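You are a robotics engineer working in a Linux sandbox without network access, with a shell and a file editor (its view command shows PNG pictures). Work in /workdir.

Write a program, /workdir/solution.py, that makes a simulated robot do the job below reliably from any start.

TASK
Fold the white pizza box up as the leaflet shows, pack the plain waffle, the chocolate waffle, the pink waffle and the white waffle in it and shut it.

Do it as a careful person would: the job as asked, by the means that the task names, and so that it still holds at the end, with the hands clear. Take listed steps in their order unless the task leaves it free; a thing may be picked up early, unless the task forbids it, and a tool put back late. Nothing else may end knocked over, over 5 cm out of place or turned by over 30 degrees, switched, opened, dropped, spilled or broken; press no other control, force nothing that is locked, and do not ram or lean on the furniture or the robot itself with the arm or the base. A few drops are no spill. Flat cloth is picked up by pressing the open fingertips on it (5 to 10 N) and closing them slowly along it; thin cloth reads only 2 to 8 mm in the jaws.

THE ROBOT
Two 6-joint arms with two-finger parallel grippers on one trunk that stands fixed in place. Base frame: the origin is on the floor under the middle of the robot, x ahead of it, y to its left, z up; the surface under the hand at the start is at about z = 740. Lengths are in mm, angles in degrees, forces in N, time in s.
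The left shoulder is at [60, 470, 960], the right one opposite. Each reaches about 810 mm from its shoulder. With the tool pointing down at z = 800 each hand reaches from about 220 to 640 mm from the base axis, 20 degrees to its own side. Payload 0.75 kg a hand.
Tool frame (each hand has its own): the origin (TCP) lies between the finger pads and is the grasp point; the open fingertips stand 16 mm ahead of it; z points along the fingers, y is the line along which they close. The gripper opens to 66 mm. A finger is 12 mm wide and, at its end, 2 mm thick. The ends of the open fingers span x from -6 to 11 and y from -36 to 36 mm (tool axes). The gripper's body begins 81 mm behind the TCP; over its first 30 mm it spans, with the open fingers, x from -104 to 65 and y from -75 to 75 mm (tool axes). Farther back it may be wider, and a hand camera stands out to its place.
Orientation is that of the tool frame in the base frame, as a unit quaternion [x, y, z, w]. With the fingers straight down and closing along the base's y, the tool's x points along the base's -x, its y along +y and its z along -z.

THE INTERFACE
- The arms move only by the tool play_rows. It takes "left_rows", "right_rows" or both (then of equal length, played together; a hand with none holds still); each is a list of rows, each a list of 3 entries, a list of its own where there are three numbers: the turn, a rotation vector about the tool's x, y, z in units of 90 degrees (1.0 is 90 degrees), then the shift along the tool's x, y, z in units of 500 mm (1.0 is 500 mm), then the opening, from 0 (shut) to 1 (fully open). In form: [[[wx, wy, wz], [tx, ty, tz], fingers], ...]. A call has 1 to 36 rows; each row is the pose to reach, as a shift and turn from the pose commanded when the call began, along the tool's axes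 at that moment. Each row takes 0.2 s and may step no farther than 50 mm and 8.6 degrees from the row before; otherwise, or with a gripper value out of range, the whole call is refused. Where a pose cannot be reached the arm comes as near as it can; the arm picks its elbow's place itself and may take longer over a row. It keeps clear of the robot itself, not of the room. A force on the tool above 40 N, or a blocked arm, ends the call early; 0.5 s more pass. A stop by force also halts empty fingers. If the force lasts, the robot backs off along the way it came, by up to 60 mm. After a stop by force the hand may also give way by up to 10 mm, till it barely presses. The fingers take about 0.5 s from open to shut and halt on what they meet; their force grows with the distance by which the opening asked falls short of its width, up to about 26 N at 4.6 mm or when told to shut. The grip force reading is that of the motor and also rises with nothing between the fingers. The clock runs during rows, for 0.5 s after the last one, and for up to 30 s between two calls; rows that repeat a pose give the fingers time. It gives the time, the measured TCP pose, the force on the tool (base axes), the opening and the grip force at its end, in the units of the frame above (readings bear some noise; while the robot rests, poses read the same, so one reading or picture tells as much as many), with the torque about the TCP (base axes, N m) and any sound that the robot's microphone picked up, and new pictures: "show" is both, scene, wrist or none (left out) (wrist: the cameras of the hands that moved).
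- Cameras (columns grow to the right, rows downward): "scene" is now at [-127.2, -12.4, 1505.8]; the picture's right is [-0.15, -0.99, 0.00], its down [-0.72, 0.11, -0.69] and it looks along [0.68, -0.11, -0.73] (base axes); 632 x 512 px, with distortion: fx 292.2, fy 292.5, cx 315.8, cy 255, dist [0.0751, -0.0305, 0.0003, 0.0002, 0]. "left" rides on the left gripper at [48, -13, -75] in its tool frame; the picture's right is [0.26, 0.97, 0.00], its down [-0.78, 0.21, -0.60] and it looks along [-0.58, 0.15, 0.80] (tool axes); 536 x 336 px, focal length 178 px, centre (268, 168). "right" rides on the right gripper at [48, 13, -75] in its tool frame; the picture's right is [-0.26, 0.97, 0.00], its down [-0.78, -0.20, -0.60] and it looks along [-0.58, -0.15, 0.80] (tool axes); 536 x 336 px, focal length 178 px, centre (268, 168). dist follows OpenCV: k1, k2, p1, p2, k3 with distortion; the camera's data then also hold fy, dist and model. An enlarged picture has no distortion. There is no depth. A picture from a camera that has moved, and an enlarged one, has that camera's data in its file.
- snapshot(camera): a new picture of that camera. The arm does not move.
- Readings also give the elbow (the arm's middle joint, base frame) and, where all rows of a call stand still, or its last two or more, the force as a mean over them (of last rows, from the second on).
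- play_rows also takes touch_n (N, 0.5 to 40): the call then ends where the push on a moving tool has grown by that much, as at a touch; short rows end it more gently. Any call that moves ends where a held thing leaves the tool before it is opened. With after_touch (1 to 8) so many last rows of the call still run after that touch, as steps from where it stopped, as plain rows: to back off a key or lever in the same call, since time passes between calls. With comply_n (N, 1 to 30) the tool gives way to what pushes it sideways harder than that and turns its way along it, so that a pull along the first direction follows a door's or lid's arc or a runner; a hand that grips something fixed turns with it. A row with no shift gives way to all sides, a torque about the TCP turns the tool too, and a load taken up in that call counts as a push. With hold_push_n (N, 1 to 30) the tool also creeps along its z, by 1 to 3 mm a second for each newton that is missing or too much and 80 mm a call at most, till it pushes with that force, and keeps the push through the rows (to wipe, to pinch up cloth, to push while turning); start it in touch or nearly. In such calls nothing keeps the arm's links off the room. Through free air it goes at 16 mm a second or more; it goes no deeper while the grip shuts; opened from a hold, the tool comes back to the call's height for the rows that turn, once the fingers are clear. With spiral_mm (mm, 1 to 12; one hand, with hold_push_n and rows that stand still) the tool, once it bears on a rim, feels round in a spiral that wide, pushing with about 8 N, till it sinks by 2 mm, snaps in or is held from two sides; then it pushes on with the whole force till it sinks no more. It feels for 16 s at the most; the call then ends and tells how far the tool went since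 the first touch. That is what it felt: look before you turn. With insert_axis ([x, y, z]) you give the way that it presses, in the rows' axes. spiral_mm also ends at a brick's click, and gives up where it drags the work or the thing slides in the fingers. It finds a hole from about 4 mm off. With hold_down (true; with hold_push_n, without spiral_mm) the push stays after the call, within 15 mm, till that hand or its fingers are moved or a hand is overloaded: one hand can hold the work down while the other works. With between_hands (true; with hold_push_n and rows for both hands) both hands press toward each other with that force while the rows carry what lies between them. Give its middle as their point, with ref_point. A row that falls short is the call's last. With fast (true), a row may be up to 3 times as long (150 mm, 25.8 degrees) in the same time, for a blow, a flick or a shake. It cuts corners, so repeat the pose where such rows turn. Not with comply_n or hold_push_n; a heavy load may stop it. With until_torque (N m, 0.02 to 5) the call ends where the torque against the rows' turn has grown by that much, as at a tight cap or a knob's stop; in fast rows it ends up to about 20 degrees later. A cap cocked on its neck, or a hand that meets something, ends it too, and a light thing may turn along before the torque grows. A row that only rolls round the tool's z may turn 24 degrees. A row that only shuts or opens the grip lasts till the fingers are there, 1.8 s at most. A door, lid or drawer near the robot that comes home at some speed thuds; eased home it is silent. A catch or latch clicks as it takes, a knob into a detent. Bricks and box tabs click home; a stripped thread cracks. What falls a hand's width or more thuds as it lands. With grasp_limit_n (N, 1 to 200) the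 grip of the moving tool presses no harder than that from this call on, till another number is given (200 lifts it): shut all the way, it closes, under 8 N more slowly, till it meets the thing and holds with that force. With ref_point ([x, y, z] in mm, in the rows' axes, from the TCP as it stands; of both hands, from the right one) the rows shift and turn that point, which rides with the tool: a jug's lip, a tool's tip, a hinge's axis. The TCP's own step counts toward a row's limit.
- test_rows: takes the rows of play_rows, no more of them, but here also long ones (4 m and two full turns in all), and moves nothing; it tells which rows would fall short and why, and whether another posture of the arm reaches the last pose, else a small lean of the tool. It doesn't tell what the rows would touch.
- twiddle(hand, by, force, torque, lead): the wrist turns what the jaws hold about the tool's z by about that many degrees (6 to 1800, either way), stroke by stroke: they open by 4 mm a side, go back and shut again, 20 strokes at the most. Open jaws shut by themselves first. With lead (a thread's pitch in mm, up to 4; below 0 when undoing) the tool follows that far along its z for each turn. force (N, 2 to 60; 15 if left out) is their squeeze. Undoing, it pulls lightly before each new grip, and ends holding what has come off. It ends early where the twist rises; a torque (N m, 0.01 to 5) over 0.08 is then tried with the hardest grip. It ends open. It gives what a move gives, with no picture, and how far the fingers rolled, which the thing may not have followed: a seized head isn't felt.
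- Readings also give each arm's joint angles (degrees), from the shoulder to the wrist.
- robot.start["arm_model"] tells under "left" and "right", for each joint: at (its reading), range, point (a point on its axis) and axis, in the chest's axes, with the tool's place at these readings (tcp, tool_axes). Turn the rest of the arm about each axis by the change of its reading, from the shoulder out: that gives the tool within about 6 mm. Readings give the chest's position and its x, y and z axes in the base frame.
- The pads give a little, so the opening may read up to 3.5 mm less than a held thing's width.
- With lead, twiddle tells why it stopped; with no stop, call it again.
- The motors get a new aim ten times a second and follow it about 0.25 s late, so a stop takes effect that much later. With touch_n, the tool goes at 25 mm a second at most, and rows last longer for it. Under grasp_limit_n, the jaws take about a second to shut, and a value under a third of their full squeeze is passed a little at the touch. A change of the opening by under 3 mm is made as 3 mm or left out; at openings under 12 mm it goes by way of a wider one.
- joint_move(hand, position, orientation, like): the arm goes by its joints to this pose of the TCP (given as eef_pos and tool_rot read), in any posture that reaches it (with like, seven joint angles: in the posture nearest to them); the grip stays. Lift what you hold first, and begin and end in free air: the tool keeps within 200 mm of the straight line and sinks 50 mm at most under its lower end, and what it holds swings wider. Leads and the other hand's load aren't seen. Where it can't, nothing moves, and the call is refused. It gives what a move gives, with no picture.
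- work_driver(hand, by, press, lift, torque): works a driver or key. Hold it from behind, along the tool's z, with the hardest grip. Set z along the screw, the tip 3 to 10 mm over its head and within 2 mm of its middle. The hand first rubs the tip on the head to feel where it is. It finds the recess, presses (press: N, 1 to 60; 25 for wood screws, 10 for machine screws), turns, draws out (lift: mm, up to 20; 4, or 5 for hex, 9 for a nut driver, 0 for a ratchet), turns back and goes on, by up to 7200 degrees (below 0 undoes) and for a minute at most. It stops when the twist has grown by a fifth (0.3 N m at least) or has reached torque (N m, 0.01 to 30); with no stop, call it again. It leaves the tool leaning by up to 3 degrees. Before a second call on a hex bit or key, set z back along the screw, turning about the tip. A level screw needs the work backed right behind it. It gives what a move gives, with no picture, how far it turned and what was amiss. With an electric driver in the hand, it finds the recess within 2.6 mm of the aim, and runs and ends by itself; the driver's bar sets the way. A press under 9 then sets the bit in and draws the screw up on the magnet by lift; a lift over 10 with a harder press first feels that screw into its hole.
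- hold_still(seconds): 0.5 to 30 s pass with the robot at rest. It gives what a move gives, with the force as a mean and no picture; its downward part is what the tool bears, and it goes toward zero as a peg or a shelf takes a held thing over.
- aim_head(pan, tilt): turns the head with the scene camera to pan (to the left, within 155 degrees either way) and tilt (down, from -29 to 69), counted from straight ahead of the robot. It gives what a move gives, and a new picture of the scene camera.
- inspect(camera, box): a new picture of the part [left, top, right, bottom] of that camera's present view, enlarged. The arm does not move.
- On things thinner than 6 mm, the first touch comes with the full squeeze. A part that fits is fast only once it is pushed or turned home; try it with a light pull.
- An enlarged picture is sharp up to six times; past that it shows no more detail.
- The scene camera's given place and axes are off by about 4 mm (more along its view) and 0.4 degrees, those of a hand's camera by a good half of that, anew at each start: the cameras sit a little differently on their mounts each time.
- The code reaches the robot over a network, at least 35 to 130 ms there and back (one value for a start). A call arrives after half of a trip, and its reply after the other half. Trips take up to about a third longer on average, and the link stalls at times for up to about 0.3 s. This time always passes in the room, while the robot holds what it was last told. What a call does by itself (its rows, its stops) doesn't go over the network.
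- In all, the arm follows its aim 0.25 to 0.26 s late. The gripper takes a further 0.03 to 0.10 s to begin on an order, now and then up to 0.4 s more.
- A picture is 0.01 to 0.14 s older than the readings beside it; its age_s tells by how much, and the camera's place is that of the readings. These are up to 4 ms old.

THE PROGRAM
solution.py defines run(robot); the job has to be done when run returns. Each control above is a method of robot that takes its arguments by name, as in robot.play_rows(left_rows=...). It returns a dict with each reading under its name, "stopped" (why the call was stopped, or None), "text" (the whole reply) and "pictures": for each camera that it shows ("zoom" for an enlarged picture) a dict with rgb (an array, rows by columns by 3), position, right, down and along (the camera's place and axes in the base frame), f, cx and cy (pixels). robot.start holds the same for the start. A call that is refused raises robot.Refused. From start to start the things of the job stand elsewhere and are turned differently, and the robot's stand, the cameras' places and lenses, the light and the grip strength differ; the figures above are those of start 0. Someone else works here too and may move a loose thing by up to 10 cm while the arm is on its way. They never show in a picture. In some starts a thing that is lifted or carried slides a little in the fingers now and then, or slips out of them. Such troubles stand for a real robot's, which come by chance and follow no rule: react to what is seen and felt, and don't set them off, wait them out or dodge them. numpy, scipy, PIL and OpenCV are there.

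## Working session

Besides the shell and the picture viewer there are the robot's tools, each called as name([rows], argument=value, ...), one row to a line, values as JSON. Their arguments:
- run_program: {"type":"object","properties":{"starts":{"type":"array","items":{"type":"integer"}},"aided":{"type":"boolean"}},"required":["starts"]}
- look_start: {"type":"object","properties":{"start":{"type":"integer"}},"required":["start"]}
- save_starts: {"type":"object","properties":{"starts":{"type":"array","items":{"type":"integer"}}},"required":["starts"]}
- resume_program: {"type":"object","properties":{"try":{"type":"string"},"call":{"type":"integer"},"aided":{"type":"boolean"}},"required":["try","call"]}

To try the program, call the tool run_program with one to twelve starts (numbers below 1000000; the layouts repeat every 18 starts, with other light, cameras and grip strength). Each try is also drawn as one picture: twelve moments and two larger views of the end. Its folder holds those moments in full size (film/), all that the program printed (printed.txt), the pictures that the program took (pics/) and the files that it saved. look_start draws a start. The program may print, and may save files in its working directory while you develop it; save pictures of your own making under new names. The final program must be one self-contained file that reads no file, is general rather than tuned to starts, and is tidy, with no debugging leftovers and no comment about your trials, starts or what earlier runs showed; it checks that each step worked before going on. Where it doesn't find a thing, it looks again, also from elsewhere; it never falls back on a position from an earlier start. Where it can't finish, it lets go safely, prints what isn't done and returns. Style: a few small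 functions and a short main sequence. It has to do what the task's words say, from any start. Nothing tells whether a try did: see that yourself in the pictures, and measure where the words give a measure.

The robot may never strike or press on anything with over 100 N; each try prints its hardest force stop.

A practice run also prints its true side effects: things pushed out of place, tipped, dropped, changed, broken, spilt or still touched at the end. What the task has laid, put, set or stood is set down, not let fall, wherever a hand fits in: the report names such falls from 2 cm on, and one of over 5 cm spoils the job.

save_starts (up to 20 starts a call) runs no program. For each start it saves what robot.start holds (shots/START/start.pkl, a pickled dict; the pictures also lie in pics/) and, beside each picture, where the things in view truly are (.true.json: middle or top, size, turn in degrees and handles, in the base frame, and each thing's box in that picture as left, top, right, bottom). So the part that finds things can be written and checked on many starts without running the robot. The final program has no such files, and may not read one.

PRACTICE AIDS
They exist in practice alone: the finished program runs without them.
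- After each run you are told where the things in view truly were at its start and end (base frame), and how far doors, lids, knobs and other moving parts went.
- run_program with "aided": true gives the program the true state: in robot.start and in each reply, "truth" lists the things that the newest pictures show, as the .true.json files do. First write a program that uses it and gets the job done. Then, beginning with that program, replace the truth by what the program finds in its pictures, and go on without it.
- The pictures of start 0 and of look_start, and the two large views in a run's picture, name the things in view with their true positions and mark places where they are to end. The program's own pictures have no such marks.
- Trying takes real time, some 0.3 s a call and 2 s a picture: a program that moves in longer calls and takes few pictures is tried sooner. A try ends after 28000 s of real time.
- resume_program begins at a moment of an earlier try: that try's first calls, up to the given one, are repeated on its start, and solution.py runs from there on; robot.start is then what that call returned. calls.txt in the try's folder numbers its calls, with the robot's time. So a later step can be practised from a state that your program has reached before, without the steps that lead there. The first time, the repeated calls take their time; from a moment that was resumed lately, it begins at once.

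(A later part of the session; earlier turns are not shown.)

```bash
cd /workdir; cat src/01*.py src/02*.py src/03*.py src/04*.py
```

```text
"""Folds the pizza box as its leaflet shows, packs the four waffles and shuts the lid.

Lengths are in mm, angles in degrees, forces in N. The box frame has its origin on the table under the
middle of the box's floor, x across the box and y from the front wall toward the lid.
"""
import copy
from collections import namedtuple
from contextlib import suppress
from itertools import cycle, product

import cv2
import numpy as np
from scipy.ndimage import gaussian_filter, map_coordinates
from scipy.optimize import least_squares
from scipy.spatial.transform import Rotation

TABLE = 740.0
CARD = 3.0
PLATFORM = np.array([180.0, 833.0])    # the front and the top of the robot's own body
X, Y, UP = np.eye(3)


class Trouble(Exception):
    """A step that could not be finished."""


class Slip(Trouble):
    """What lay between the fingers has left them."""


# ---------------------------------------------------------------- geometry

def vec(*values):
    return np.array(values, float)


def unit(v):
    return np.asarray(v, float) / np.linalg.norm(v, axis=-1, keepdims=True)


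def capped(v, most):
    return v * min(1, most / (np.linalg.norm(v) + 1e-9))


def spin(degrees):
    return Rotation.from_rotvec(degrees, degrees=True).as_matrix()


def spin_of(R):
    return Rotation.from_matrix(R).as_rotvec(degrees=True)


def turn(axis, degrees):
    (x, y, z), c, s = axis, np.cos(np.radians(degrees)), np.sin(np.radians(degrees))
    return c * np.eye(3) + s * np.array([[0, -z, y], [z, 0, -x], [-y, x, 0]]) + (1 - c) * np.outer(axis, axis)


def wrap(degrees):
    return (degrees + 180) % 360 - 180


def polar(degrees):
    return np.cos(np.radians(degrees)), np.sin(np.radians(degrees))


def bearing(v):
    return np.degrees(np.arctan2(v[1], v[0]))


def attitude(along, closing):
    """The tool orientation whose fingers point `along` and close as nearly as may be along `closing`."""
    z = unit(along)
    y = unit(closing - np.dot(closing, z) * z)
    return np.column_stack([np.cross(y, z), y, z])


def leaning(toward, lean, roll=0):
    """Fingers leaning from straight down toward a bearing, closing across it but for the roll."""
    return turn(UP, toward) @ turn(Y, 180 - lean) @ turn(UP, roll)


def course_of(table):
    """A table whose first column counts steps, filled in step by step."""
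    table = np.array(table, float)
    return np.column_stack([np.interp(np.arange(table[-1, 0] + 1), table[:, 0], part) for part in table.T[1:]])
# ---------------------------------------------------------------- cameras

class View:
    """A picture with its camera."""

    def __init__(self, picture):
        self.rgb = picture["rgb"]
        self.place = vec(*picture["position"])
        self.axes = np.column_stack([picture[k] for k in ("right", "down", "along")])
        self.focal = vec(picture["f"], picture.get("fy", picture["f"]))
        self.centre = vec(picture["cx"], picture["cy"])
        self.bend = (0, 0) if picture.get("dist") is None else picture["dist"][:2]
        self.size = vec(*self.rgb.shape[1::-1])
        self.light = gaussian_filter(np.log(self.rgb[..., 2] + 15.0), 0.7)
        self.paleness = self.light - 0.6 * gaussian_filter(np.log(self.rgb[..., 0] + 15.0), 0.7)

    def seen_from(self, place, axes):
        other = copy.copy(self)
        other.place, other.axes = place, axes
        return other

    def nudged(self, by):
        return self.seen_from(self.place + by[:3], spin(by[3:]) @ self.axes)

    def pixel(self, points):
        d = (points - self.place) @ self.axes
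        xy = d[..., :2] / np.maximum(d[..., 2:], 1)
        r2 = (xy ** 2).sum(-1, keepdims=True)
        return xy * (1 + self.bend[0] * r2 + self.bend[1] * r2 ** 2) * self.focal + self.centre

    def shows(self, pixels, margin=3):
        return ((pixels > margin) & (pixels < self.size - 1 - margin)).all(-1)

    def from_above(self, xs, ys, z):
        """The picture laid out on the level plane at height z, rows along xs and columns along ys."""
        grid = np.stack(np.broadcast_arrays(xs[:, None], ys[None], z), -1)
        return cv2.remap(self.rgb, self.pixel(grid).astype(np.float32), None, cv2.INTER_LINEAR)

    def normals(self, points, along, outward):
        """Where points of edges lie in the picture, and the way across each edge there."""
        at = self.pixel(points)
        tangent = unit(self.pixel(points + 0.5 * along) - at + 1e-9)
        across = tangent[:, ::-1] * [1, -1]
        side = np.sign(((self.pixel(points + 0.5 * outward) - at) * across).sum(1, keepdims=True))
        return at, across * side

    def edges(self, at, across, reach, image=None):
        """The nearby places where the picture falls from light to dark, and which of them were found."""
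        steps = np.linspace(-reach, reach, 33)
        line = at[:, None] + across[:, None] * steps[:, None]
        image = self.light if image is None else image
        drop = sample(image, line - 0.8 * across[:, None]) - sample(image, line + 0.8 * across[:, None])
        lit = np.exp(sample(self.light, line - 2 * across[:, None]))
        best = (drop * lit ** 1.5).argmax(1)
        each = np.arange(len(at))
        return line[each, best], (drop[each, best] > 0.04) & (best > 0) & (best < 32) & self.shows(at)


def sample(image, pixels):
    return map_coordinates(image, [pixels[..., 1], pixels[..., 0]], order=1, mode="nearest")


def misses(view, points, found, across):
    return ((view.pixel(points) - found) * across).sum(1)


# ---------------------------------------------------------------- the flat blank

HALF_OUTLINE = [(42, -183.5), (44, -186.7), (74, -186.7), (76, -183.5), (101.5, -183.5), (104, -135.5), (104, -129),
                (108, -129), (110, -135.4), (145, -135.4), (155, -115.4), (155, -75.7), (157, -75.7), (157, 75.7),
                (155, 75.7), (155, 113), (145, 133), (110, 133), (102.4, 136), (110, 137), (120, 143), (132, 158),
                (144.5, 182), (144.5, 254), (102.4, 270), (102.4, 277.2), (97.5, 277.2), (86, 317.8)]
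OUTLINE = np.array(HALF_OUTLINE + [(-x, y) for x, y in HALF_OUTLINE[::-1]])
SLOTS = [np.array([(a, -74.7), (a, -70), (b, -70), (b, -74.7)]) for a, b in ((41, 77), (-77, -41))]


def rim(polygon, step=5.0):
    """Points along a polygon's longer edges, with the directions along the edge and out of the polygon."""
    points, along = [], []
    for a, b in zip(polygon, np.roll(polygon, -1, 0)):
        length = np.linalg.norm(b - a)
        for t in np.arange(2.5, length - 2.4, step) if length > 4.5 else ():
            points.append((*(a + (b - a) * t / length), CARD))
            along.append((*(b - a) / length, 0))
    return np.array(points), np.array(along), np.cross(along, UP)


BLANK_RIM = [np.concatenate(part) for part in zip(rim(OUTLINE), *(rim(slot, 3) for slot in SLOTS))]


def placed(pose, points):
    """Box-frame points in the base frame, for a pose (x, y, yaw) of the box."""
    return np.asarray(points, float) @ turn(UP, pose[2]).T + vec(pose[0], pose[1], TABLE)


def rim_at(pose):
    R = turn(UP, pose[2]).T
    return placed(pose, BLANK_RIM[0]), BLANK_RIM[1] @ R, BLANK_RIM[2] @ R


def rough_blank(view):
    """The pose at which the blank's outline best matches a pale patch on the table."""
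    cell = 3.0
    xs, ys = np.arange(-130, 1000, cell), np.arange(-560, 720, cell)
    blue = view.from_above(xs, ys, TABLE + CARD)[..., 2].astype(np.float32)
    middle = blue[(xs > 260) & (xs < 580)][:, (ys > -200) & (ys < 380)]
    card = np.percentile(middle, 85)
    paleness = np.clip((blue / card - 0.72) / 0.2, 0, 1).astype(np.float32)
    best = (-1, None)
    for yaw in range(0, 360, 3):
        shape = np.zeros((240, 240), np.uint8)
        corners = OUTLINE @ turn(UP, yaw)[:2, :2].T / cell + 120
        cv2.fillPoly(shape, [np.round(corners[:, ::-1] * 16).astype(np.int32)], 1, shift=4)
        inside = (shape - cv2.erode(shape, np.ones((9, 9)))).astype(np.float32)
        outside = (cv2.dilate(shape, np.ones((9, 9))) - shape).astype(np.float32)
        score = cv2.matchTemplate(paleness, inside / inside.sum() - outside / outside.sum(), cv2.TM_CCORR)
        row, column = np.unravel_index(score.argmax(), score.shape)
        if score.max() > best[0]:
            best = (score.max(), vec(xs[row + 120], ys[column + 120], yaw))
    return best[1]


def fit_rim(view, pose, reaches):
    """The pose that lays the blank's outline on the picture's edges."""
    for reach in reaches:
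        at, across = view.normals(*rim_at(pose))
        found, ok = view.edges(at, across, reach)
        if ok.any():
            pose = least_squares(lambda p: misses(view, placed(p, BLANK_RIM[0][ok]), found[ok], across[ok]), pose,
                                 loss="cauchy", f_scale=max(0.5, reach / 5)).x
    return pose


# ---------------------------------------------------------------- the arms

FLANGE = np.array([[0, 0, 1.0], [0, 1, 0], [-1, 0, 0]])
STIFFNESS = vec(2.0, 5.5, 4.0, 0.7, 2.7, 0.5) * 1000 * np.radians(1)    # of the joints, N mm per square degree
OPEN = 66.0
FREE = np.zeros(3)


def fingertip(finger=0, width=0.0):
    """The middle of a finger's end in the tool frame; finger is -1 or 1, or 0 for both when shut."""
    return vec(2.5, finger * width / 2, 14.8)


def droop(R):
    """How far the lowest corner of a finger's end lies under that end's middle."""
    return 5 * abs(R[2, 0]) + 1.2 * abs(R[2, 1])


def strides(a, b):
    """How many rows it takes from one pose to another."""
    return int(max(np.linalg.norm(b[0] - a[0]) / 45, np.linalg.norm(spin_of(a[1].T @ b[1])) / 8)) + 1


def between(a, b, t):
    return a[0] + t * (b[0] - a[0]), a[1] @ spin(t * spin_of(a[1].T @ b[1])), b[2]


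class Arm:
    """One arm. Its motors' joint angles give the true pose once `error` is known."""

    def __init__(self, name, start):
        self.name = name
        self.side = 1 if name == "right" else -1
        self.shoulder = vec(60, -470 * self.side, 960)
        self.error = np.zeros(18)    # joint offsets; shift and tilt of the shoulder; shift and turn of the camera
        self.caution = 0    # further room to leave to the robot's body
        self.read(start)
        self.told = self.motor_pose(self.q)
        self.aim = (*self.pose(), self.width, FREE)
        camera, (p, R) = View(start["pictures"][name]), self.told
        self.mount = R.T @ (camera.place - p), R.T @ camera.axes

    def read(self, reply):
        get = lambda key: reply[f"{self.name}_{key}"]
        angles = np.delete(get("joint angles"), 2)
        q = self.motor_joints(vec(*get("eef_pos")), Rotation.from_quat(get("tool_rot")).as_matrix(), angles)
        self.q = angles if q is None else q
        self.force, self.width = vec(*get("ft_force")), min(max(get("gripper_width"), 0), OPEN)

    def motor_pose(self, q):
        upper = turn(UP, self.side * q[0]) @ turn(Y, q[1])
        fore = upper @ turn(Y, q[2] - 90)
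        R = fore @ turn(X, self.side * q[3]) @ turn(Y, q[4]) @ turn(X, self.side * q[5]) @ FLANGE
        return self.shoulder + upper @ vec(60, 0, 300) + 300 * fore[:, 0] + 200 * R[:, 2], R

    def motor_joints(self, p, R, like):
        wrist = p - 200 * R[:, 2] - self.shoulder
        span, upper, fore = np.linalg.norm(wrist), np.hypot(60, 300), 300
        if span > upper + fore - 1:
            return None
        rise = bearing((np.hypot(*wrist[:2]), wrist[2]))
        corner = lambda a, b: np.degrees(np.arccos((a * a + span * span - b * b) / (2 * a * span)))
        lift, pitch = bearing((60, 300)) - rise - corner(upper, fore), corner(fore, upper) - rise
        M = (turn(UP, bearing(wrist)) @ turn(Y, pitch)).T @ R @ FLANGE.T
        bend = np.degrees(np.arccos(np.clip(M[0, 0], -1, 1)))
        twist, roll = self.side * bearing((-M[2, 0], M[1, 0])), self.side * bearing((M[0, 2], M[0, 1]))
        arm = self.side * bearing(wrist), lift, pitch + 90 - lift
        both = vec(*arm, twist, bend, roll), vec(*arm, wrap(twist + 180), -bend, wrap(roll + 180))
        return min(both, key=lambda q: np.abs(q - like)[3:5].sum())

    def pose(self, q=None, error=None):
        """The true pose of the tool at these motor angles."""
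        e = self.error if error is None else error
        p, R = self.motor_pose((self.q if q is None else q) + e[:6])
        tilt = spin(e[9:12])
        return self.shoulder + e[6:9] + tilt @ (p - self.shoulder), tilt @ R

    def joints(self, p, R, like=vec(0, 0, 90, 0, 60, 0)):
        """The motor angles for a true pose, or None where the arm cannot take it."""
        back = spin(self.error[9:12]).T
        q = self.motor_joints(self.shoulder + back @ (p - self.shoulder - self.error[6:9]), back @ R, like)
        if q is None or q[1] > 68 or q[2] < 20 or q[4] > 122 or np.abs(q[[3, 5]]).max() > 168:
            return None
        return q - self.error[:6]

    def camera(self, view, q=None, error=None):
        """A picture of the hand's camera, seen from where that camera truly is."""
        e = self.error if error is None else error
        p, R = self.pose(q, e)
        return view.seen_from(p + R @ (self.mount[0] + e[12:15]), R @ self.mount[1] @ spin(e[15:]))

    def yielding(self, q):
        """How far each joint sags under the arm's weight, and the play that its friction leaves."""
        fore = turn(Y, q[1] + q[2] - 90)
        hand = 1.025 * (fore @ turn(X, q[3]) @ turn(Y, q[4]))[0, 0]
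        elbow = 4.25 * fore[0, 0] + hand
        shoulder = elbow + 7.0 * np.sin(np.radians(q[1] + 11.3))
        return (vec(0, 0.125 * shoulder + 0.042, 0.251 * elbow - 0.572, 0, 0.11 * hand, 0),
                vec(0.122, 0.261 + 0.066 * shoulder, 0.729 - 0.082 * elbow, 0.17, 0.19, 0.156))

    def levers(self, q):
        """How far the fingertips go for a degree of each joint."""
        tips = np.array([p + R @ fingertip() for p, R in map(self.motor_pose, q + np.eye(7, 6) * 0.1)])
        return (tips[:6] - tips[6]) / 0.1

    def bracing(self, q, push):
        """How far beyond these angles the joints have to be asked for the fingertips to give this push."""
        return self.levers(q) @ push / STIFFNESS if push.any() else 0

    def above(self, p, R, height, inward):
        """A place that high over p and at least that far toward the shoulder, where the hand can be turned so."""
        for back in range(inward, 200, 10):
            place = p + height * UP + back * unit((self.shoulder - p) * (0.6, 1, 0))
            q = self.joints(place, R)
            if q is not None and q[2] > 30:
                return place
        raise Trouble(f"the {self.name} arm cannot reach over {p.round()}")

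    def tip(self):
        p, R = self.pose()
        return p + R @ fingertip()

    def lag(self):
        return self.aim[0] + self.aim[1] @ fingertip() - self.tip()

    def lacking(self):
        """The further push that would make up for the fingertips' lag."""
        levers = self.levers(self.q)
        return np.linalg.solve(levers.T @ (levers / STIFFNESS[:, None]), self.lag())

    def orders(self, steps):
        """The poses to ask of the motors for these true poses: each beyond the joints' sag and play."""
        q = self.q
        sag, play = self.yielding(q)
        asked = self.motor_joints(*self.told, q)
        lead = np.clip((asked + sag - q) / play, -1, 1) if asked is not None else 0
        orders = []
        for p, R, width, push in steps:
            before, q = q, self.joints(p, R, q)
            if q is None:
                raise Trouble(f"the {self.name} arm cannot reach {p.round()}")
            sag, play = self.yielding(q)
            q = q + self.bracing(q, push)
            lead = np.clip(lead + (q - before) / 0.12, -1, 1)
            relief = np.interp(-push[2], (8, 20), (1, 0.5))    # pushing down takes the weight off the gears
            orders.append((*self.motor_pose(q - sag + relief * lead * play), width))
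        return orders

    def rows(self, orders):
        p0, R0 = self.told
        return [[(spin_of(R0.T @ R) / 90).tolist(), (R0.T @ (p - p0) / 500).tolist(), width / OPEN] for p, R, width in orders]

    def steps(self, *waypoints, pace=25):
        """Waypoints (place, orientation, opening, push; None keeps it) cut into steps of `pace` mm at the most."""
        steps, last = [], self.aim
        for waypoint in waypoints:
            goal = [old if new is None else new for old, new in zip(last, (*waypoint, None, None, None, None))]
            swing = spin_of(last[1].T @ goal[1])
            count = int(max(np.linalg.norm(goal[0] - last[0]) / pace, np.linalg.norm(swing) / min(5, pace),
                            np.linalg.norm(goal[3] - last[3]) / 8) + 0.999)
            width = last[2] if last[2] > 0 else min(self.width, goal[2])
            for t in np.arange(1, max(count, 1) + 1) / max(count, 1):
                steps.append((last[0] + t * (goal[0] - last[0]), last[1] @ spin(t * swing),
                              float(width + t * (goal[2] - width)), last[3] + t * (goal[3] - last[3])))
            last = goal
        return steps


class Rig:
    """The robot with its two arms and its head."""

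    def __init__(self, robot):
        self.robot = robot
        self.arms = self.left, self.right = Arm("left", robot.start), Arm("right", robot.start)
        self.scene = View(robot.start["pictures"]["scene"])
        self.head_error = np.zeros((2, 3))    # shift and turn of the scene camera, in its own axes
        self.white = np.ones(3)    # the colour of the card in this light
        self.clear = -np.inf    # the y from which the table is free of waffles
        self.ceiling = TABLE    # the height from which hands pass over the card
        self.clicks = 0

    def other(self, arm):
        return self.left if arm is self.right else self.right

    def call(self, control, **arguments):
        try:
            reply = getattr(self.robot, control)(**arguments)
        except self.robot.Refused as refusal:
            raise Trouble(str(refusal)) from None
        for arm in self.arms if "left_eef_pos" in reply else ():
            arm.read(reply)
        self.clicks += reply.get("heard", "").count("click")
        return reply

    def check(self, reply):
        """After a stop the motors hold the arms where they are."""
        if reply["stopped"] or "out of reach" in reply["text"]:
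            for arm in self.arms:
                arm.told, arm.aim = arm.motor_pose(arm.q - arm.yielding(arm.q)[0]), (*arm.pose(), arm.aim[2], FREE)
                arm.caution = min(arm.caution + 4 * ("robot's body" in reply["text"]), 12)
            reason = reply["stopped"] or "a pose is out of reach"
            raise (Slip if "left the tool" in reason else Trouble)(reason)

    def jump(self, arm, p, R):
        """Goes through free air by the joints."""
        q = arm.joints(p, R)
        if q is None:
            raise Trouble(f"the {arm.name} arm cannot reach {p.round()}")
        told = arm.motor_pose(q - arm.yielding(q)[0])
        reply = self.call("joint_move", hand=arm.name, position=told[0].tolist(),
                          orientation=Rotation.from_matrix(told[1]).as_quat().tolist(), like=np.insert(q, 2, 0).tolist())
        arm.told, arm.aim = told, (p, R, arm.aim[2], FREE)
        self.check(reply)

    def play(self, paths, **options):
        """Plays the steps of one arm or both."""
        length = max(map(len, paths.values()))
        paths = {arm: (path + path[-1:] * length)[:length] for arm, path in paths.items()}
        orders = {arm: [(*arm.told, 0)] + arm.orders(path) for arm, path in paths.items()}
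        cuts = [max(strides(*each[k:k + 2]) for each in orders.values()) for k in range(length)]
        ticks = [(k, (n + 1) / count) for k, count in enumerate(cuts) for n in range(count)]
        for first in range(0, len(ticks), 36):
            part = ticks[first:first + 36]
            asked = {arm: [between(*each[k:k + 2], t) for k, t in part] for arm, each in orders.items()}
            reply = self.call("play_rows", **{arm.name + "_rows": arm.rows(each) for arm, each in asked.items()}, **options)
            for arm, path in paths.items():
                arm.told, arm.aim = asked[arm][-1][:2], path[part[-1][0]]
            self.check(reply)

    def move(self, arm, *waypoints, pace=25, **options):
        self.play({arm: arm.steps(*waypoints, pace=pace)}, **options)

    def grip(self, arm, width, force=200):
        """Moves the fingers alone."""
        reply = self.call("play_rows", **{arm.name + "_rows": [[[0, 0, 0], [0, 0, 0], width / OPEN]] * 2}, grasp_limit_n=force)
        arm.aim = (*arm.aim[:2], width, arm.aim[3])
        self.check(reply)

    def glance(self, arm):
        return arm.camera(View(self.call("snapshot", camera=arm.name)["pictures"][arm.name]))

    def face(self, pan, tilt):
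        self.scene = View(self.call("aim_head", pan=pan, tilt=tilt)["pictures"]["scene"])

    def zoom(self, points, margin=8):
        """An enlarged scene picture that holds these points."""
        pixels = self.scene.pixel(np.asarray(points))
        box = np.r_[np.maximum(pixels.min(0) - margin, 0), np.minimum(pixels.max(0) + margin, self.scene.size)]
        view = View(self.call("inspect", camera="scene", box=[int(v) for v in box])["pictures"]["zoom"])
        return view.nudged((self.head_error @ self.scene.axes.T).ravel())
```

```bash
cd /workdir; cat src/05*.py src/06*.py
```

```text
# ---------------------------------------------------------------- the box as hinged panels

def mirrored(half):
    return half + [(-x, y) for x, y in half[::-1]]


# name: the panel it hangs on, a point of the crease, the way out from the crease, and the corners on the flat blank
PANELS = {
    "floor": (None, (0, 79), (0, -1), mirrored([(106.5, -79), (106.5, 79)])),
    "front": ("floor", (0, -79), (0, -1), mirrored([(108, -129), (108, -79)])),
    "ledge": ("front", (0, -129), (0, -1), mirrored([(104, -135.5), (104, -129)])),
    "liner": ("ledge", (0, -135.5), (0, -1), mirrored([(101.5, -183.5), (104, -135.5)])),
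    "back": ("floor", (0, 79), (0, 1), mirrored([(107, 79), (107, 129.3)])),
    "lid": ("back", (0, 129.3), (0, 1), mirrored([(102.4, 129.3), (102.4, 277.2)])),
    "flap": ("lid", (0, 277.2), (0, 1), mirrored([(97.5, 277.2), (86, 317.8)])),
}
for hand, s in (("right ", 1), ("left ", -1)):
    for name, parent, crease, outward, corners in (
            ("side", "floor", (106.5, 0), (1, 0), [(106.5, -75.7), (157, -75.7), (157, 75.7), (106.5, 75.7)]),
            ("front ear", hand + "side", (125, -75.7), (0, -1),
             [(110, -75.7), (110, -135.4), (145, -135.4), (155, -115.4), (155, -75.7)]),
            ("back ear", hand + "side", (125, 75.7), (0, 1), [(110, 75.7), (155, 75.7), (155, 113), (145, 133), (110, 133)]),
            ("wing", "lid", (102.4, 218), (1, 0),
             [(102.4, 136), (110, 137), (120, 143), (132, 158), (144.5, 182), (144.5, 254), (102.4, 270)])):
        PANELS[hand + name] = (parent, (s * crease[0], crease[1]), (s * outward[0], outward[1]),
                               [(s * x, y) for x, y in corners[::s]])
LOCKED = {"front": 90, "ledge": 80, "liner": 100, "left side": 89, "right side": 89, "left front ear": 88, "right front ear": 88}


class Box:
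    """Where the box stands (x, y, yaw) and how far each panel is folded; the floor's fold is its tilt off the table."""

    def __init__(self, pose, **folds):
        self.pose = vec(*pose)
        self.folds = dict.fromkeys(PANELS, 0.0) | folds

    def frame(self, name="floor"):
        """The turn and shift that take a panel from the flat blank to where it is."""
        if name is None:
            return turn(UP, self.pose[2]), vec(*self.pose[:2], TABLE)
        parent, crease, outward, _ = PANELS[name]
        (R, t), pivot = self.frame(parent), vec(*crease, CARD / 2)
        fold = turn((outward[1], -outward[0], 0), self.folds[name])
        return R @ fold, t + R @ (pivot - fold @ pivot)

    def point(self, points, name="floor"):
        R, t = self.frame(name)
        return np.asarray(points, float) @ R.T + t

    def way(self, direction, name="floor"):
        return self.frame(name)[0] @ direction

    def crease(self, name, along=0):
        """A point of a panel's crease, the way out along the unfolded panel, and the way that it folds."""
        parent, at, outward, _ = PANELS[name]
        out, up = self.way(vec(*outward, 0), parent), self.way(UP, parent)
        return self.point((*at, CARD / 2), parent) + along * np.cross(out, up), out, up

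    def rims(self):
        return np.concatenate([self.point(RIMS[name][0][::3], name) for name in PANELS])

    def folded(self, **folds):
        return Box(self.pose, **self.folds | folds)

    def locked(self):
        return self.folds["ledge"] == LOCKED["ledge"]

    def on_lid(self):
        """The box tipped back until its lid lies flat."""
        return self.folded(floor=self.folds["back"], lid=0)

    def for_work_on(self, name):
        """The box as it lies when it is pressed down beside a panel."""
        return self.on_lid() if PANELS[name][0] == "lid" else self.folded(floor=0)

    def rests(self):
        """The ways that the box may lie."""
        return [self.folded(floor=0)] + [self.on_lid()] * int(15 < self.folds["back"] < 60)

    def changed(self, names, by):
        """The box shifted and turned by the first three numbers, the named panels folded on by the others."""
        return Box(self.pose + by[:3], **self.folds | {name: self.folds[name] + d for name, d in zip(names, by[3:])})

    def pale(self, eye, rays):
        """Which rays from the eye end on a face of the card, not on a cut edge, in a slot or beside the box."""
        nearest, pale = np.full(len(rays), np.inf), np.zeros(len(rays), bool)
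        for name, (normals, bounds, covered) in SOLIDS.items():
            R, t = self.frame(name)
            start, ways = R.T @ (eye - t), rays @ R
            rate = ways @ normals.T + 1e-12
            meet = (bounds - normals @ start) / rate
            entry = np.where(rate < 0, meet, -np.inf)
            depth = entry.max(1)
            hit = (depth < np.where(rate > 0, meet, np.inf).min(1)) & (depth < nearest) & (depth > 0)
            x, y, _ = (start + depth[:, None] * ways).T
            slot = (name == "floor") & (np.abs(np.abs(x) - 59) < 18) & (np.abs(y + 72.35) < 2.35)
            nearest[hit], pale[hit] = depth[hit], (covered[entry.argmax(1)] & ~slot)[hit]
        return pale


def solid(name):
    """The planes that bound a panel, and which of them are covered with paper."""
    corners = np.array(PANELS[name][3], float)
    sides = np.roll(corners, -1, 0) - corners
    outward = unit(sides[:, ::-1] * (1, -1))
    joined = [any(cv2.pointPolygonTest(np.float32(other[3]), tuple(point), False) > 0 for other in PANELS.values())
              for point in corners + sides / 2 + outward]
    return (np.vstack([np.column_stack([outward, np.zeros(len(corners))]), UP, -UP]),
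            np.r_[(outward * corners).sum(1), CARD, 0], np.array(joined + [True, True]))


def both_rims(name):
    """Points on the rims of both faces of a panel, and the directions along the rims."""
    parts = [rim(np.array(PANELS[name][3], float))] + [rim(slot, 3) for slot in SLOTS if name == "floor"]
    points, along, _ = map(np.concatenate, zip(*parts))
    return np.vstack([points, points - CARD * UP]), np.vstack([along, along])


SOLIDS = {name: solid(name) for name in PANELS}
RIMS = {name: both_rims(name) for name in PANELS}


def outline(view, box, names=PANELS):
    """The rim points where pale card should end in the picture: panel by panel, and their pixels and ways out."""
    owner = np.concatenate([[name] * len(RIMS[name][0]) for name in names])
    flat = np.concatenate([RIMS[name][0] for name in names])
    points = np.concatenate([box.point(RIMS[name][0], name) for name in names])
    along = np.concatenate([RIMS[name][1] @ box.frame(name)[0].T for name in names])
    rays = points - view.place
    aside = np.cross(along, unit(rays))
    before, beyond = (box.pale(view.place, rays + step * unit(aside)) for step in (-0.4, 0.4))
    at, across = view.normals(points, along, np.where(before[:, None], aside, -aside))
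    past_robot = view.place[0] + rays[:, 0] / rays[:, 2] * (PLATFORM[1] - view.place[2]) > PLATFORM[0] + 8
    keep = (before != beyond) & view.shows(at) & (np.linalg.norm(aside, axis=1) > 0.3) & past_robot
    return owner[keep], flat[keep], at[keep], across[keep]


def contrast(view, at, across, span=1.5):
    fall = sample(view.paleness, at - span * across) - sample(view.paleness, at + span * across)
    return np.clip(fall / 0.2, 0, 1)


def placed_on(box, owner, flat):
    points = np.empty_like(flat)
    for name in set(owner):
        points[owner == name] = box.point(flat[owner == name], name)
    return points


def riders(name):
    """A panel and all that hang on it."""
    return [name] + [far for near, panel in PANELS.items() if panel[0] == name for far in riders(near)]


def scan_folds(view, box, guesses, inertia=0):
    """The guess at some folds, the first of them nearest the floor, under which their edges are best seen."""
    def support(guess):
        _, _, at, across = outline(view, box.folded(**guess), riders(next(iter(guess))))
        return (contrast(view, at, across) - 0.3).sum() - inertia * sum(abs(guess[name] - box.folds[name]) for name in guess)
    return max(guesses, key=support)


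def scan_pose(view, box, shift, yaw):
    """The pose within these bounds at which the box's edges are best seen."""
    owner, flat, at, across = outline(view, box)
    points = (placed_on(box, owner, flat) - (*box.pose[:2], 0))[::3]
    shifts = np.array([(x, y, 0) for x, y in product(np.arange(-shift, shift + 1, 4.0), repeat=2)])

    def support(by):
        moved = points @ turn(UP, by).T + (*box.pose[:2], 0) + shifts[:, None]
        scores = contrast(view, view.pixel(moved), across[::3] @ turn(UP, by)[:2, :2], 3.5).sum(1)
        return scores.max(), (*shifts[scores.argmax(), :2], by)
    return box.pose + max(map(support, np.arange(-yaw, yaw + 0.1, 1.5)))[1]


def fit_box(view, box, names, reaches):
    """The box that best lies on the picture's edges if these panels may move, and the share of its edges seen there."""
    guess = box
    for reach in reaches:
        owner, flat, at, across = outline(view, box)
        found, ok = view.edges(at, across, reach, view.paleness)
        if ok.sum() < 20:
            return box, 0
        so_far = np.array([box.folds[name] - guess.folds[name] for name in names])

        def residuals(by):
            points = placed_on(box.changed(names, by), owner[ok], flat[ok])
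            return np.r_[misses(view, points, found[ok], across[ok]), (by[3:] + so_far) / 6]
        fit = least_squares(residuals, np.zeros(3 + len(names)), loss="soft_l1" if reach > 3 else "cauchy", f_scale=0.6,
                            max_nfev=8)
        box = box.changed(names, fit.x)
    return box, (np.abs(fit.fun[:ok.sum()]) < 1.2).sum() / len(at)


def recognised(view, box, guesses, shift, yaw):
    """The box as the picture shows it, within these bounds of its last pose, and the share of its edges that agree."""
    seen, _ = fit_box(view, Box(scan_pose(view, box, shift, yaw), **box.folds), (), (5, 3))
    if box.folds["floor"]:
        seen.folds |= scan_folds(view, seen, [{"floor": angle, "back": angle} for angle in range(16, 60, 2)])
    if guesses:
        seen.folds |= scan_folds(view, seen, guesses)
    settled = ["ledge", "lid", *(LOCKED if seen.locked() else ())]    # these change only with a guess
    bent = [name for name, (parent, *_) in PANELS.items()
            if name not in settled and (abs(seen.folds[name]) > 3 or seen.folds.get(parent, 0) > 20)]
    for name in bent:
        span = 30 if "ear" in name and seen.folds[name] < 30 else 15
        seen.folds |= scan_folds(view, seen, [{name: seen.folds[name] + by} for by in range(-span, span + 1, 3)], 0.15)
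    return fit_box(view, seen, bent, (2.5, 2))


def sighting(rig, box, guesses, shift, yaw):
    view = rig.zoom(np.vstack([each.rims() for each in box.rests() + [box.folded(**guess) for guess in guesses]]), 12 + shift / 2)
    return max((recognised(view, rest, guesses, shift, yaw) for rest in box.rests()), key=lambda seen: seen[1])


def look(rig, box, guesses=()):
    """Brings the box up to date from a picture; the guesses are for panels that have just been moved."""
    park(rig)
    best = lambda *sightings: max(sightings, key=lambda seen: seen[1])
    seen, share = sighting(rig, box, guesses, 16, 6)
    if share < 0.75:
        seen, share = best((seen, share), sighting(rig, seen, guesses, 8, 3))
    for viewpoint in VIEWPOINTS:
        if share < 0.6:
            rig.face(*viewpoint)
            seen, share = best((seen, share), sighting(rig, sighting(rig, box, guesses, 140, 36)[0], guesses, 8, 3))
    if share < 0.5:
        raise Trouble("the box cannot be made out")
    box.pose, box.folds = seen.pose, seen.folds
    rig.ceiling = max(rest.rims()[:, 2].max() for rest in box.rests()) + 25


# ---------------------------------------------------------------- measuring the robot against the blank

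VIEWPOINTS = [(0.0, 55.0), (-18.0, 48.0), (18.0, 62.0)]
SIGHTS = [(-110, 120, 10, 0, 0), (110, 110, 25, 20, 45), (0, 150, 15, -30, -50),
          (-60, 100, 30, 35, -80), (70, 100, 25, -35, 80), (20, 130, 5, 0, 20)]
LIKELY_ERROR = np.r_[[3.0] * 6, [8.0] * 3, [0.4] * 3, [2.5] * 3, [0.3] * 3]


def park(rig):
    for arm in rig.arms:
        place = vec(290, -400 * arm.side, 1010)
        if np.linalg.norm(arm.aim[0] - place) > 1:
            rig.jump(arm, place, leaning(15 * arm.side, 10))


def fingers_in(view):
    """Where the dark fingers hide the picture of a hand's camera."""
    dark = (cv2.GaussianBlur(view.rgb, (0, 0), 1).max(2) < 0.42 * np.percentile(view.rgb, 90)).astype(np.uint8)
    dark[:100] = 0
    return cv2.dilate(cv2.morphologyEx(dark, cv2.MORPH_OPEN, np.ones((7, 7))), np.ones((13, 13)))


def sighted_rim(view, pose, span):
    """The blank's edges as found by a camera that may be turned by `span` from its given axes."""
    edge, hidden = rim_at(pose), fingers_in(view)
    at, across = view.normals(*edge)
    near = view.shows(at, -20)
    rays = (edge[0][near] - view.place) @ view.axes
    grid = np.stack(np.meshgrid(*[np.arange(-span, span + 0.1)] * 3), -1).reshape(-1, 3)
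    turned = rays @ spin(grid)
    at = turned[..., :2] / np.maximum(turned[..., 2:], 1) * view.focal + view.centre
    light = gaussian_filter(view.light, 1.3)
    drop = np.clip(sample(light, at - 2.5 * across[near]) - sample(light, at + 2.5 * across[near]), -0.3, 0.3)
    nudge = np.r_[0, 0, 0, view.axes @ grid[(drop * view.shows(at) * (sample(hidden, at) == 0)).sum(1).argmax()]]
    for reach in (7, 4, 2.5, 2):
        at, across = view.nudged(nudge).normals(*edge)
        found, ok = view.edges(at, across, reach)
        ok &= sample(hidden, at) == 0
        seen = edge[0][ok], found[ok], across[ok]
        fit = least_squares(lambda n: np.r_[misses(view.nudged(n), *seen), n * ([0.03] * 3 + [0.1] * 3)], nudge,
                            loss="cauchy", f_scale=max(0.4, reach / 5))
        nudge = fit.x
    return seen, (np.abs(fit.fun) < 0.8).sum()


def fit_arm(arm, sights):
    """Sets the arm's error to what best explains its pictures; gives the share of edge points that agree."""
    def residuals(error, scale):
        off = np.concatenate([misses(arm.camera(view, q, error), *seen) for view, q, seen in sights])
        return np.r_[np.sign(off) * scale * np.sqrt(np.log1p((off / scale) ** 2)), 0.5 * error / LIKELY_ERROR]
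    for scale in (3, 0.5):
        fit = least_squares(residuals, arm.error, x_scale=LIKELY_ERROR, args=(scale,), max_nfev=30)
        arm.error = fit.x
    return np.mean(np.abs(fit.fun) < 0.56)


def show_blank(rig, arm, pose, aside, height, lean, swing, roll):
    """A picture of the blank from the hand's camera, and the motor angles that go with it."""
    p = placed(pose, (0, 66, height)) + (-70, aside - 40 * arm.side, 0)
    R = leaning(bearing(p - arm.shoulder) + swing, lean, roll)
    while arm.joints(p, R) is None or arm.joints(p, R)[2] < 50:
        p[:2] += 20 * unit(arm.shoulder - p)[:2]
    rig.jump(arm, p, R)
    rig.call("hold_still", seconds=0.5)
    return rig.glance(arm), arm.q


def calibrate(arm, pose, shots):
    """Tells whether one error of the arm explains all its pictures of the blank."""
    for span in (7, 4, 1):
        matches = [(view, q, *sighted_rim(arm.camera(view, q), pose, span)) for view, q in shots]
        sights = [match[:3] for match in matches if match[3] > 60]
        if len(sights) < 4:
            return False
        agreement = fit_arm(arm, sights)
    return agreement > 0.75


def fit_head(view, pose):
    """The blank's pose and the camera's nudge that best explain a picture, and the share of the outline that agrees."""
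    best = np.r_[pose, np.zeros(6)]
    for reach in (5, 3, 2):
        at, across = view.nudged(best[3:]).normals(*rim_at(best[:3]))
        found, ok = view.edges(at, across, reach)
        fit = least_squares(lambda v: np.r_[misses(view.nudged(v[3:]), placed(v[:3], BLANK_RIM[0][ok]), found[ok], across[ok]),
                                            v[3:] * ([0.25] * 3 + [3] * 3)], best, loss="cauchy", f_scale=reach / 5)
        best = fit.x
    return best[:3], best[3:], (np.abs(fit.fun[:-6]) < 1.2).sum() / len(at)


def survey(rig):
    """Finds the flat blank, and corrects the scene camera by the blank's known size."""
    for viewpoint in VIEWPOINTS:
        rig.face(*viewpoint)
        pose = fit_rim(rig.scene, rough_blank(rig.scene), (3, 2))
        view = rig.zoom(rim_at(pose)[0])
        pose, nudge, share = fit_head(view, fit_rim(view, pose, (8, 4, 2)))
        if share > 0.6:
            rig.head_error = nudge.reshape(2, 3) @ rig.scene.axes
            return Box(pose)
    raise Trouble("the flat box cannot be found")


def set_up(rig):
    """Finds the box and measures both arms against it, again if it was moved meanwhile."""
    park(rig)
    box = survey(rig)
    rig.white = np.median(rig.scene.from_above(*(c + np.arange(-40.0, 40) for c in box.pose[:2]), TABLE + CARD), (0, 1))
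    look(rig, box)
    for arm in rig.arms:
        for varied in (1, -1, 0.6, -0.6):
            before, arm.error = box.pose, np.zeros(18)
            shots = [show_blank(rig, arm, before, aside * varied, *rest) for aside, *rest in SIGHTS]
            look(rig, box)
            if np.abs(box.pose - before).max() < 1.5 and calibrate(arm, before, shots):
                break
        else:
            raise Trouble(f"the {arm.name} arm cannot be measured")
    return box
```

```bash
cd /workdir; cat src/07*.py src/08*.py
```

```text
# ---------------------------------------------------------------- choosing how a hand comes at its work

HAND = np.array([(0, 52, -97, 24), (0, -52, -97, 24), (0, 0, -105, 38), (-72, 0, -100, 34),
                 (46, 0, -92, 22), (-30, 0, -140, 40), (0, 0, -150, 40), (0, 0, -200, 42)], float)
SLANTS = [vec(x, y, 1) for x, y in product(np.tan(np.radians(np.arange(-44, 45, 11))), repeat=2) if np.hypot(x, y) < 1.1]


def bulk(arm, q, p, R, width=0, push=None):
    """The hand and the forearm as balls (x, y, z, radius)."""
    upper = turn(UP, arm.side * q[0]) @ turn(Y, q[1])
    elbow, wrist = arm.shoulder + upper @ vec(60, 0, 300), p - 200 * R[:, 2]
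    hand = np.vstack([HAND, (0, width / 2, -55, 28), (0, -width / 2, -55, 28)])
    forearm = [(*(wrist + t * (elbow - wrist)), 40) for t in (0.2, 0.4, 0.6)]
    return np.vstack([np.column_stack([p + hand[:, :3] @ R.T, hand[:, 3]]), forearm])


def bulk_along(arm, poses):
    return np.vstack([bulk(arm, arm.joints(*pose[:2]), *pose[:2]) for pose in poses])


def gap(balls, others):
    return (np.linalg.norm(balls[:, None, :3] - others[:, :3], axis=2) - balls[:, 3:] - others[:, 3]).min()


def awkwardness(arm, poses, card=None, other=None, room=18):
    """How hard the poses are on the arm, and how near they bring it to the robot, the table, the card and the other arm."""
    joints = [arm.joints(p, R) for p, R, *_ in poses]
    if any(q is None for q in joints):
        return np.inf
    low, high = np.min(joints, 0), np.abs(joints).max(0)
    balls = np.vstack([bulk(arm, q, *pose[:2]) for pose, q in zip(poses, joints)])
    asked = np.vstack([bulk(arm, q, *arm.motor_pose(q), *pose[2:]) for pose, q in zip(poses, joints)])
    spare = (np.linalg.norm(np.maximum(asked[:, [0, 2]] - PLATFORM, 0), axis=1) - asked[:, 3]).min() - room - arm.caution
    height = balls[:, 2] - balls[:, 3] - TABLE
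    wanting = [3 * (22 - low[4]), 62 - low[2], high[5] - 130, high[3] - 90, high[4] - 105,
               -4 * spare, -20 * (spare + 8), 4 * (15 - height.min())]
    if card is not None:
        offsets = (balls[:, None, :3] - card) ** 2
        astray = offsets[..., :2].sum(2).min(1) > 60 ** 2    # beside the box other things may lie
        wanting += [3 * (8 - (np.sqrt(offsets.sum(2).min(1)) - balls[:, 3]).min()), 3 * (40 - height[astray].min(initial=40))]
    if other is not None:
        wanting.append(2 * (35 - gap(balls, other)))
    return np.maximum(wanting, 0).sum()


def cheapest(options):
    """Of options (cost, ...), the one that costs least."""
    return min(options, key=lambda option: option[0])


def feasible(option):
    if option[0] > 200:
        raise Trouble("there is no way for the hand to get there")
    return option[1:]


def easiest(choices, cost):
    return feasible(cheapest((cost(*choice), *choice) for choice in choices))


def tip_at(point, R):
    """The pose with the shut fingertips at a point, or as low as they come over the card there."""
    return vec(*point[:2], max(point[2], TABLE + CARD + droop(R))) - R @ fingertip(), R


def approach(arm, box, points, behind=None, other=None, room=18):
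    """The cost and the poses of the shut hand along points, leaning by the vectors `behind` (degrees) if it can."""
    card, each = box.rims(), np.arange(len(points))
    keys = np.unique(np.linspace(0, each[-1], 4).round().astype(int))

    def cost(k, slant, closing):
        upright = 0.25 * np.degrees(np.arccos(unit(slant)[2]))
        back = 0 if behind is None else sum(max(0, np.linalg.norm(b) - np.degrees(np.arctan(slant @ unit(b))))
                                           for b in behind[k] if b.any())
        return upright + back + awkwardness(arm, [tip_at(points[k], attitude(-slant, closing))], card, other, room)

    def course(closing):
        chosen = np.array([min(SLANTS, key=lambda slant: cost(k, slant, closing)) for k in keys])
        slants = np.column_stack([np.interp(each, keys, part) for part in chosen.T])
        return (max(cost(k, slants[k], closing) for k in each),
                [tip_at(point, attitude(-slant, closing)) for point, slant in zip(points, slants)])
    return cheapest(course(box.way(d, None)) for d in (X, -X, Y, -Y))


def pin(arm, box, points, other):
    """The cost and the pose of pressing shut fingertips on one of these points, out of the other arm's way."""
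    options = [approach(arm, box, [point], other=other, room=36) for point in points]
    return cheapest((cost + 3 * k, poses[0]) for k, (cost, poses) in enumerate(options))


# ---------------------------------------------------------------- basic moves

NEAR, FAR = 435, 385    # how far ahead the box stands for work on its near and on its far half
PACKING = (370, -62)


def come_down(rig, arm, p, R, width, height=65):
    """Brings the hand from its own side over a pose and lowers it there, the last millimetres slowly."""
    height = max(height, rig.ceiling - p[2])
    rig.jump(arm, arm.above(p, R, height + 55, 60), R)
    rig.move(arm, (arm.above(p, R, height, 0), R, width), (), (p + 8 * UP,), pace=14)
    rig.move(arm, (p + UP,), (p,), pace=3)


def rise(rig, arm, least=65):
    p, R, *_ = arm.aim
    height = max(least, rig.ceiling - p[2])
    rig.move(arm, (None, None, None, FREE), (p + 5 * UP,), (arm.above(p, R, least, 0),), (arm.above(p, R, height, 0),),
             (arm.above(p, R, height + 45, 55),), pace=14)


def press(rig, arm, force):
    """Pushes down with about this force; the joints' friction adds a few newtons to the reading."""
    push = max(0.5 * force, -arm.aim[3][2])
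    for _ in range(3):
        rig.move(arm, (None, None, None, -push * UP), (), pace=2)
        if arm.lag()[2] > 12:
            raise Trouble("there is nothing under the fingers")
        missing = force + 4 - arm.force[2]
        if abs(missing) < 3:
            break
        push = np.clip(push + 0.8 * missing, 0.2 * force, 1.4 * force)


def regain(rig, waypoints):
    """A slip stops both arms; takes them on to where they were to be."""
    for _ in range(6):
        with suppress(Slip):
            return rig.play({arm: arm.steps(*each, pace=8) for arm, each in waypoints.items()})
    raise Trouble("the card keeps slipping")


def carry(rig, paths, most=6):
    """Leads the hands through steps against a springy load, pushing harder where they lag; backs out of a jam."""
    extra, held = dict.fromkeys(paths, FREE), {arm: arm.aim for arm in rig.arms}
    for first in range(1, max(map(len, paths.values())) + 3, 3):
        part = {arm: [path[min(k, len(path) - 1)] for k in range(first, first + 3)] for arm, path in paths.items()}
        part = {arm: [(p, R, width, push + extra[arm]) for p, R, width, push in part[arm]] for arm in paths}
        try:
            rig.play({arm: arm.steps(*part[arm], pace=12) for arm in paths})
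            if max(np.hypot(*arm.force[:2]) for arm in paths) > 21:
                raise Trouble("the card has jammed")
        except Slip:
            regain(rig, {arm: part[arm][-1:] if arm in paths else [held[arm]] for arm in rig.arms})
        except Trouble:
            rig.play({arm: arm.steps(*[(*step[:3], FREE) for step in path[:first][::-1]], pace=12) for arm, path in paths.items()})
            raise
        for arm in paths:
            extra[arm] = capped(extra[arm] + 0.6 * arm.lacking(), most)


def let_go(rig):
    """Takes the hands off the work, back along their fingers, and parks them."""
    for arm in sorted(rig.arms, key=lambda arm: -arm.width):
        p, R = arm.pose()
        if p[2] < TABLE + 200:
            with suppress(Trouble):
                rig.move(arm, (p, R, None, FREE))
                for width in (min(arm.width + 14, OPEN), OPEN) if arm.width > 1 else ():
                    rig.grip(arm, width)
            with suppress(Trouble):
                rig.move(arm, (p - 30 * R[:, 2], R), pace=10)
            with suppress(Trouble):
                rise(rig, arm)
    with suppress(Trouble):
        park(rig)


def achieve(rig, box, goal, done, act, guesses=(), tries=4):
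    """Acts and looks until the goal is seen to be met; `act` is told how often it has been tried."""
    for tried in range(tries):
        if done():
            return
        try:
            act(tried)
        except Trouble:
            let_go(rig)
        look(rig, box, guesses)
    if not done():
        raise Trouble(f"could not {goal}")


def standing(box):
    return [name for name in ("left side", "right side", "front") if box.folds[name] > 66]


def tow(rig, box, goal):
    """Takes a standing wall between the fingers and draws the box by it to a goal (x, y, yaw, tilt of the floor)."""
    change = vec(*(goal[:2] - box.pose[:2]), wrap(goal[2] - box.pose[2]), goal[3] - box.folds["floor"])
    count = int(max(np.abs(change * (1, 1, 2.5, 4)).max() / 10, 1)) + 1
    stages = [box.changed(["floor"], change * t) for t in np.linspace(0, 1, count)]

    def poses(name, along, aside, finger, stages):
        for stage in stages:
            crease, out, up = stage.crease(name, along)
            yield crease + 36 * up - 3 * (name == "front") * out, turn(out, aside) @ attitude(-up, finger * out)

    def cost(arm, name, along, aside, finger):
        first, *others, last = poses(name, along, aside, finger, stages[:-1:5] + stages[-1:])
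        return (awkwardness(arm, [(*first, 46), *others, (*last, 32)]) + 0.3 * abs(aside) + 0.2 * abs(along)
                + 3 * min(box.folds[name] - 85, 0) + (20 if name == "front" else 2 * abs(change[3])))
    arm, *stance = easiest(product(rig.arms, standing(box), (0, 30, -30), range(-40, 41, 10), (-1, 1)), cost)
    path, (_, out, up) = list(poses(*stance, stages)), box.crease(stance[0])
    over = path[0][0] + 42 * polar(box.folds[stance[0]])[0] * out
    come_down(rig, arm, over + 35 * up, path[0][1], 38, 30)
    rig.move(arm, (over,), (), pace=6)
    rig.move(arm, (*path[0], 0), (), (), (), (), (), grasp_limit_n=14 if stance[0] == "front" else 200)
    if not 0.8 < arm.width < 12:
        raise Trouble("the wall is not between the fingers")
    try:
        rig.move(arm, *path, (), pace=10)
    finally:
        p, R = arm.pose()
        box.pose = stages[np.argmin([np.linalg.norm(p - at) + np.linalg.norm(spin_of(R.T @ S)) for at, S in path])].pose
    rig.grip(arm, 32)
    rig.move(arm, (path[-1][0] + 35 * stages[-1].way(UP),), pace=10)
    rise(rig, arm)


def bring(rig, box, goal, tries=4):
    def there():
        return np.all(np.abs(vec(*(goal[:2] - box.pose[:2]), wrap(goal[2] - box.pose[2]), goal[3] - box.folds["floor"])) < (18, 18, 6, 10))
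    achieve(rig, box, "move the box", lambda: there() or not standing(box), lambda _: tow(rig, box, goal), tries=tries)


def lid_is_left(box):
    return box.way(Y)[1] > 0


def station(rig, box, name):
    """Where the arms can best work on a panel, with all the card clear of the waffles."""
    far = name == "flap" or name.startswith("right" if lid_is_left(box) else "left")
    ahead = FAR if far else NEAR - 15 * (name == "liner")
    if not lid_is_left(box):
        aside = max(125, rig.clear + 328)
        pose = ahead, aside, 180 + 0.4 * (aside - 120) * (name == "liner")
    elif box.folds["front"] > 80:
        pose = ahead, max(PACKING[1], rig.clear + 95), 0
    else:
        pose = ahead - 30, max(20, rig.clear + 197), 0
    return vec(*pose, box.rests()[-1].folds["floor"] * (PANELS[name][0] == "lid"))


def to_station(rig, box, name):
    with suppress(Trouble):
        bring(rig, box, station(rig, box, name), 2)
```

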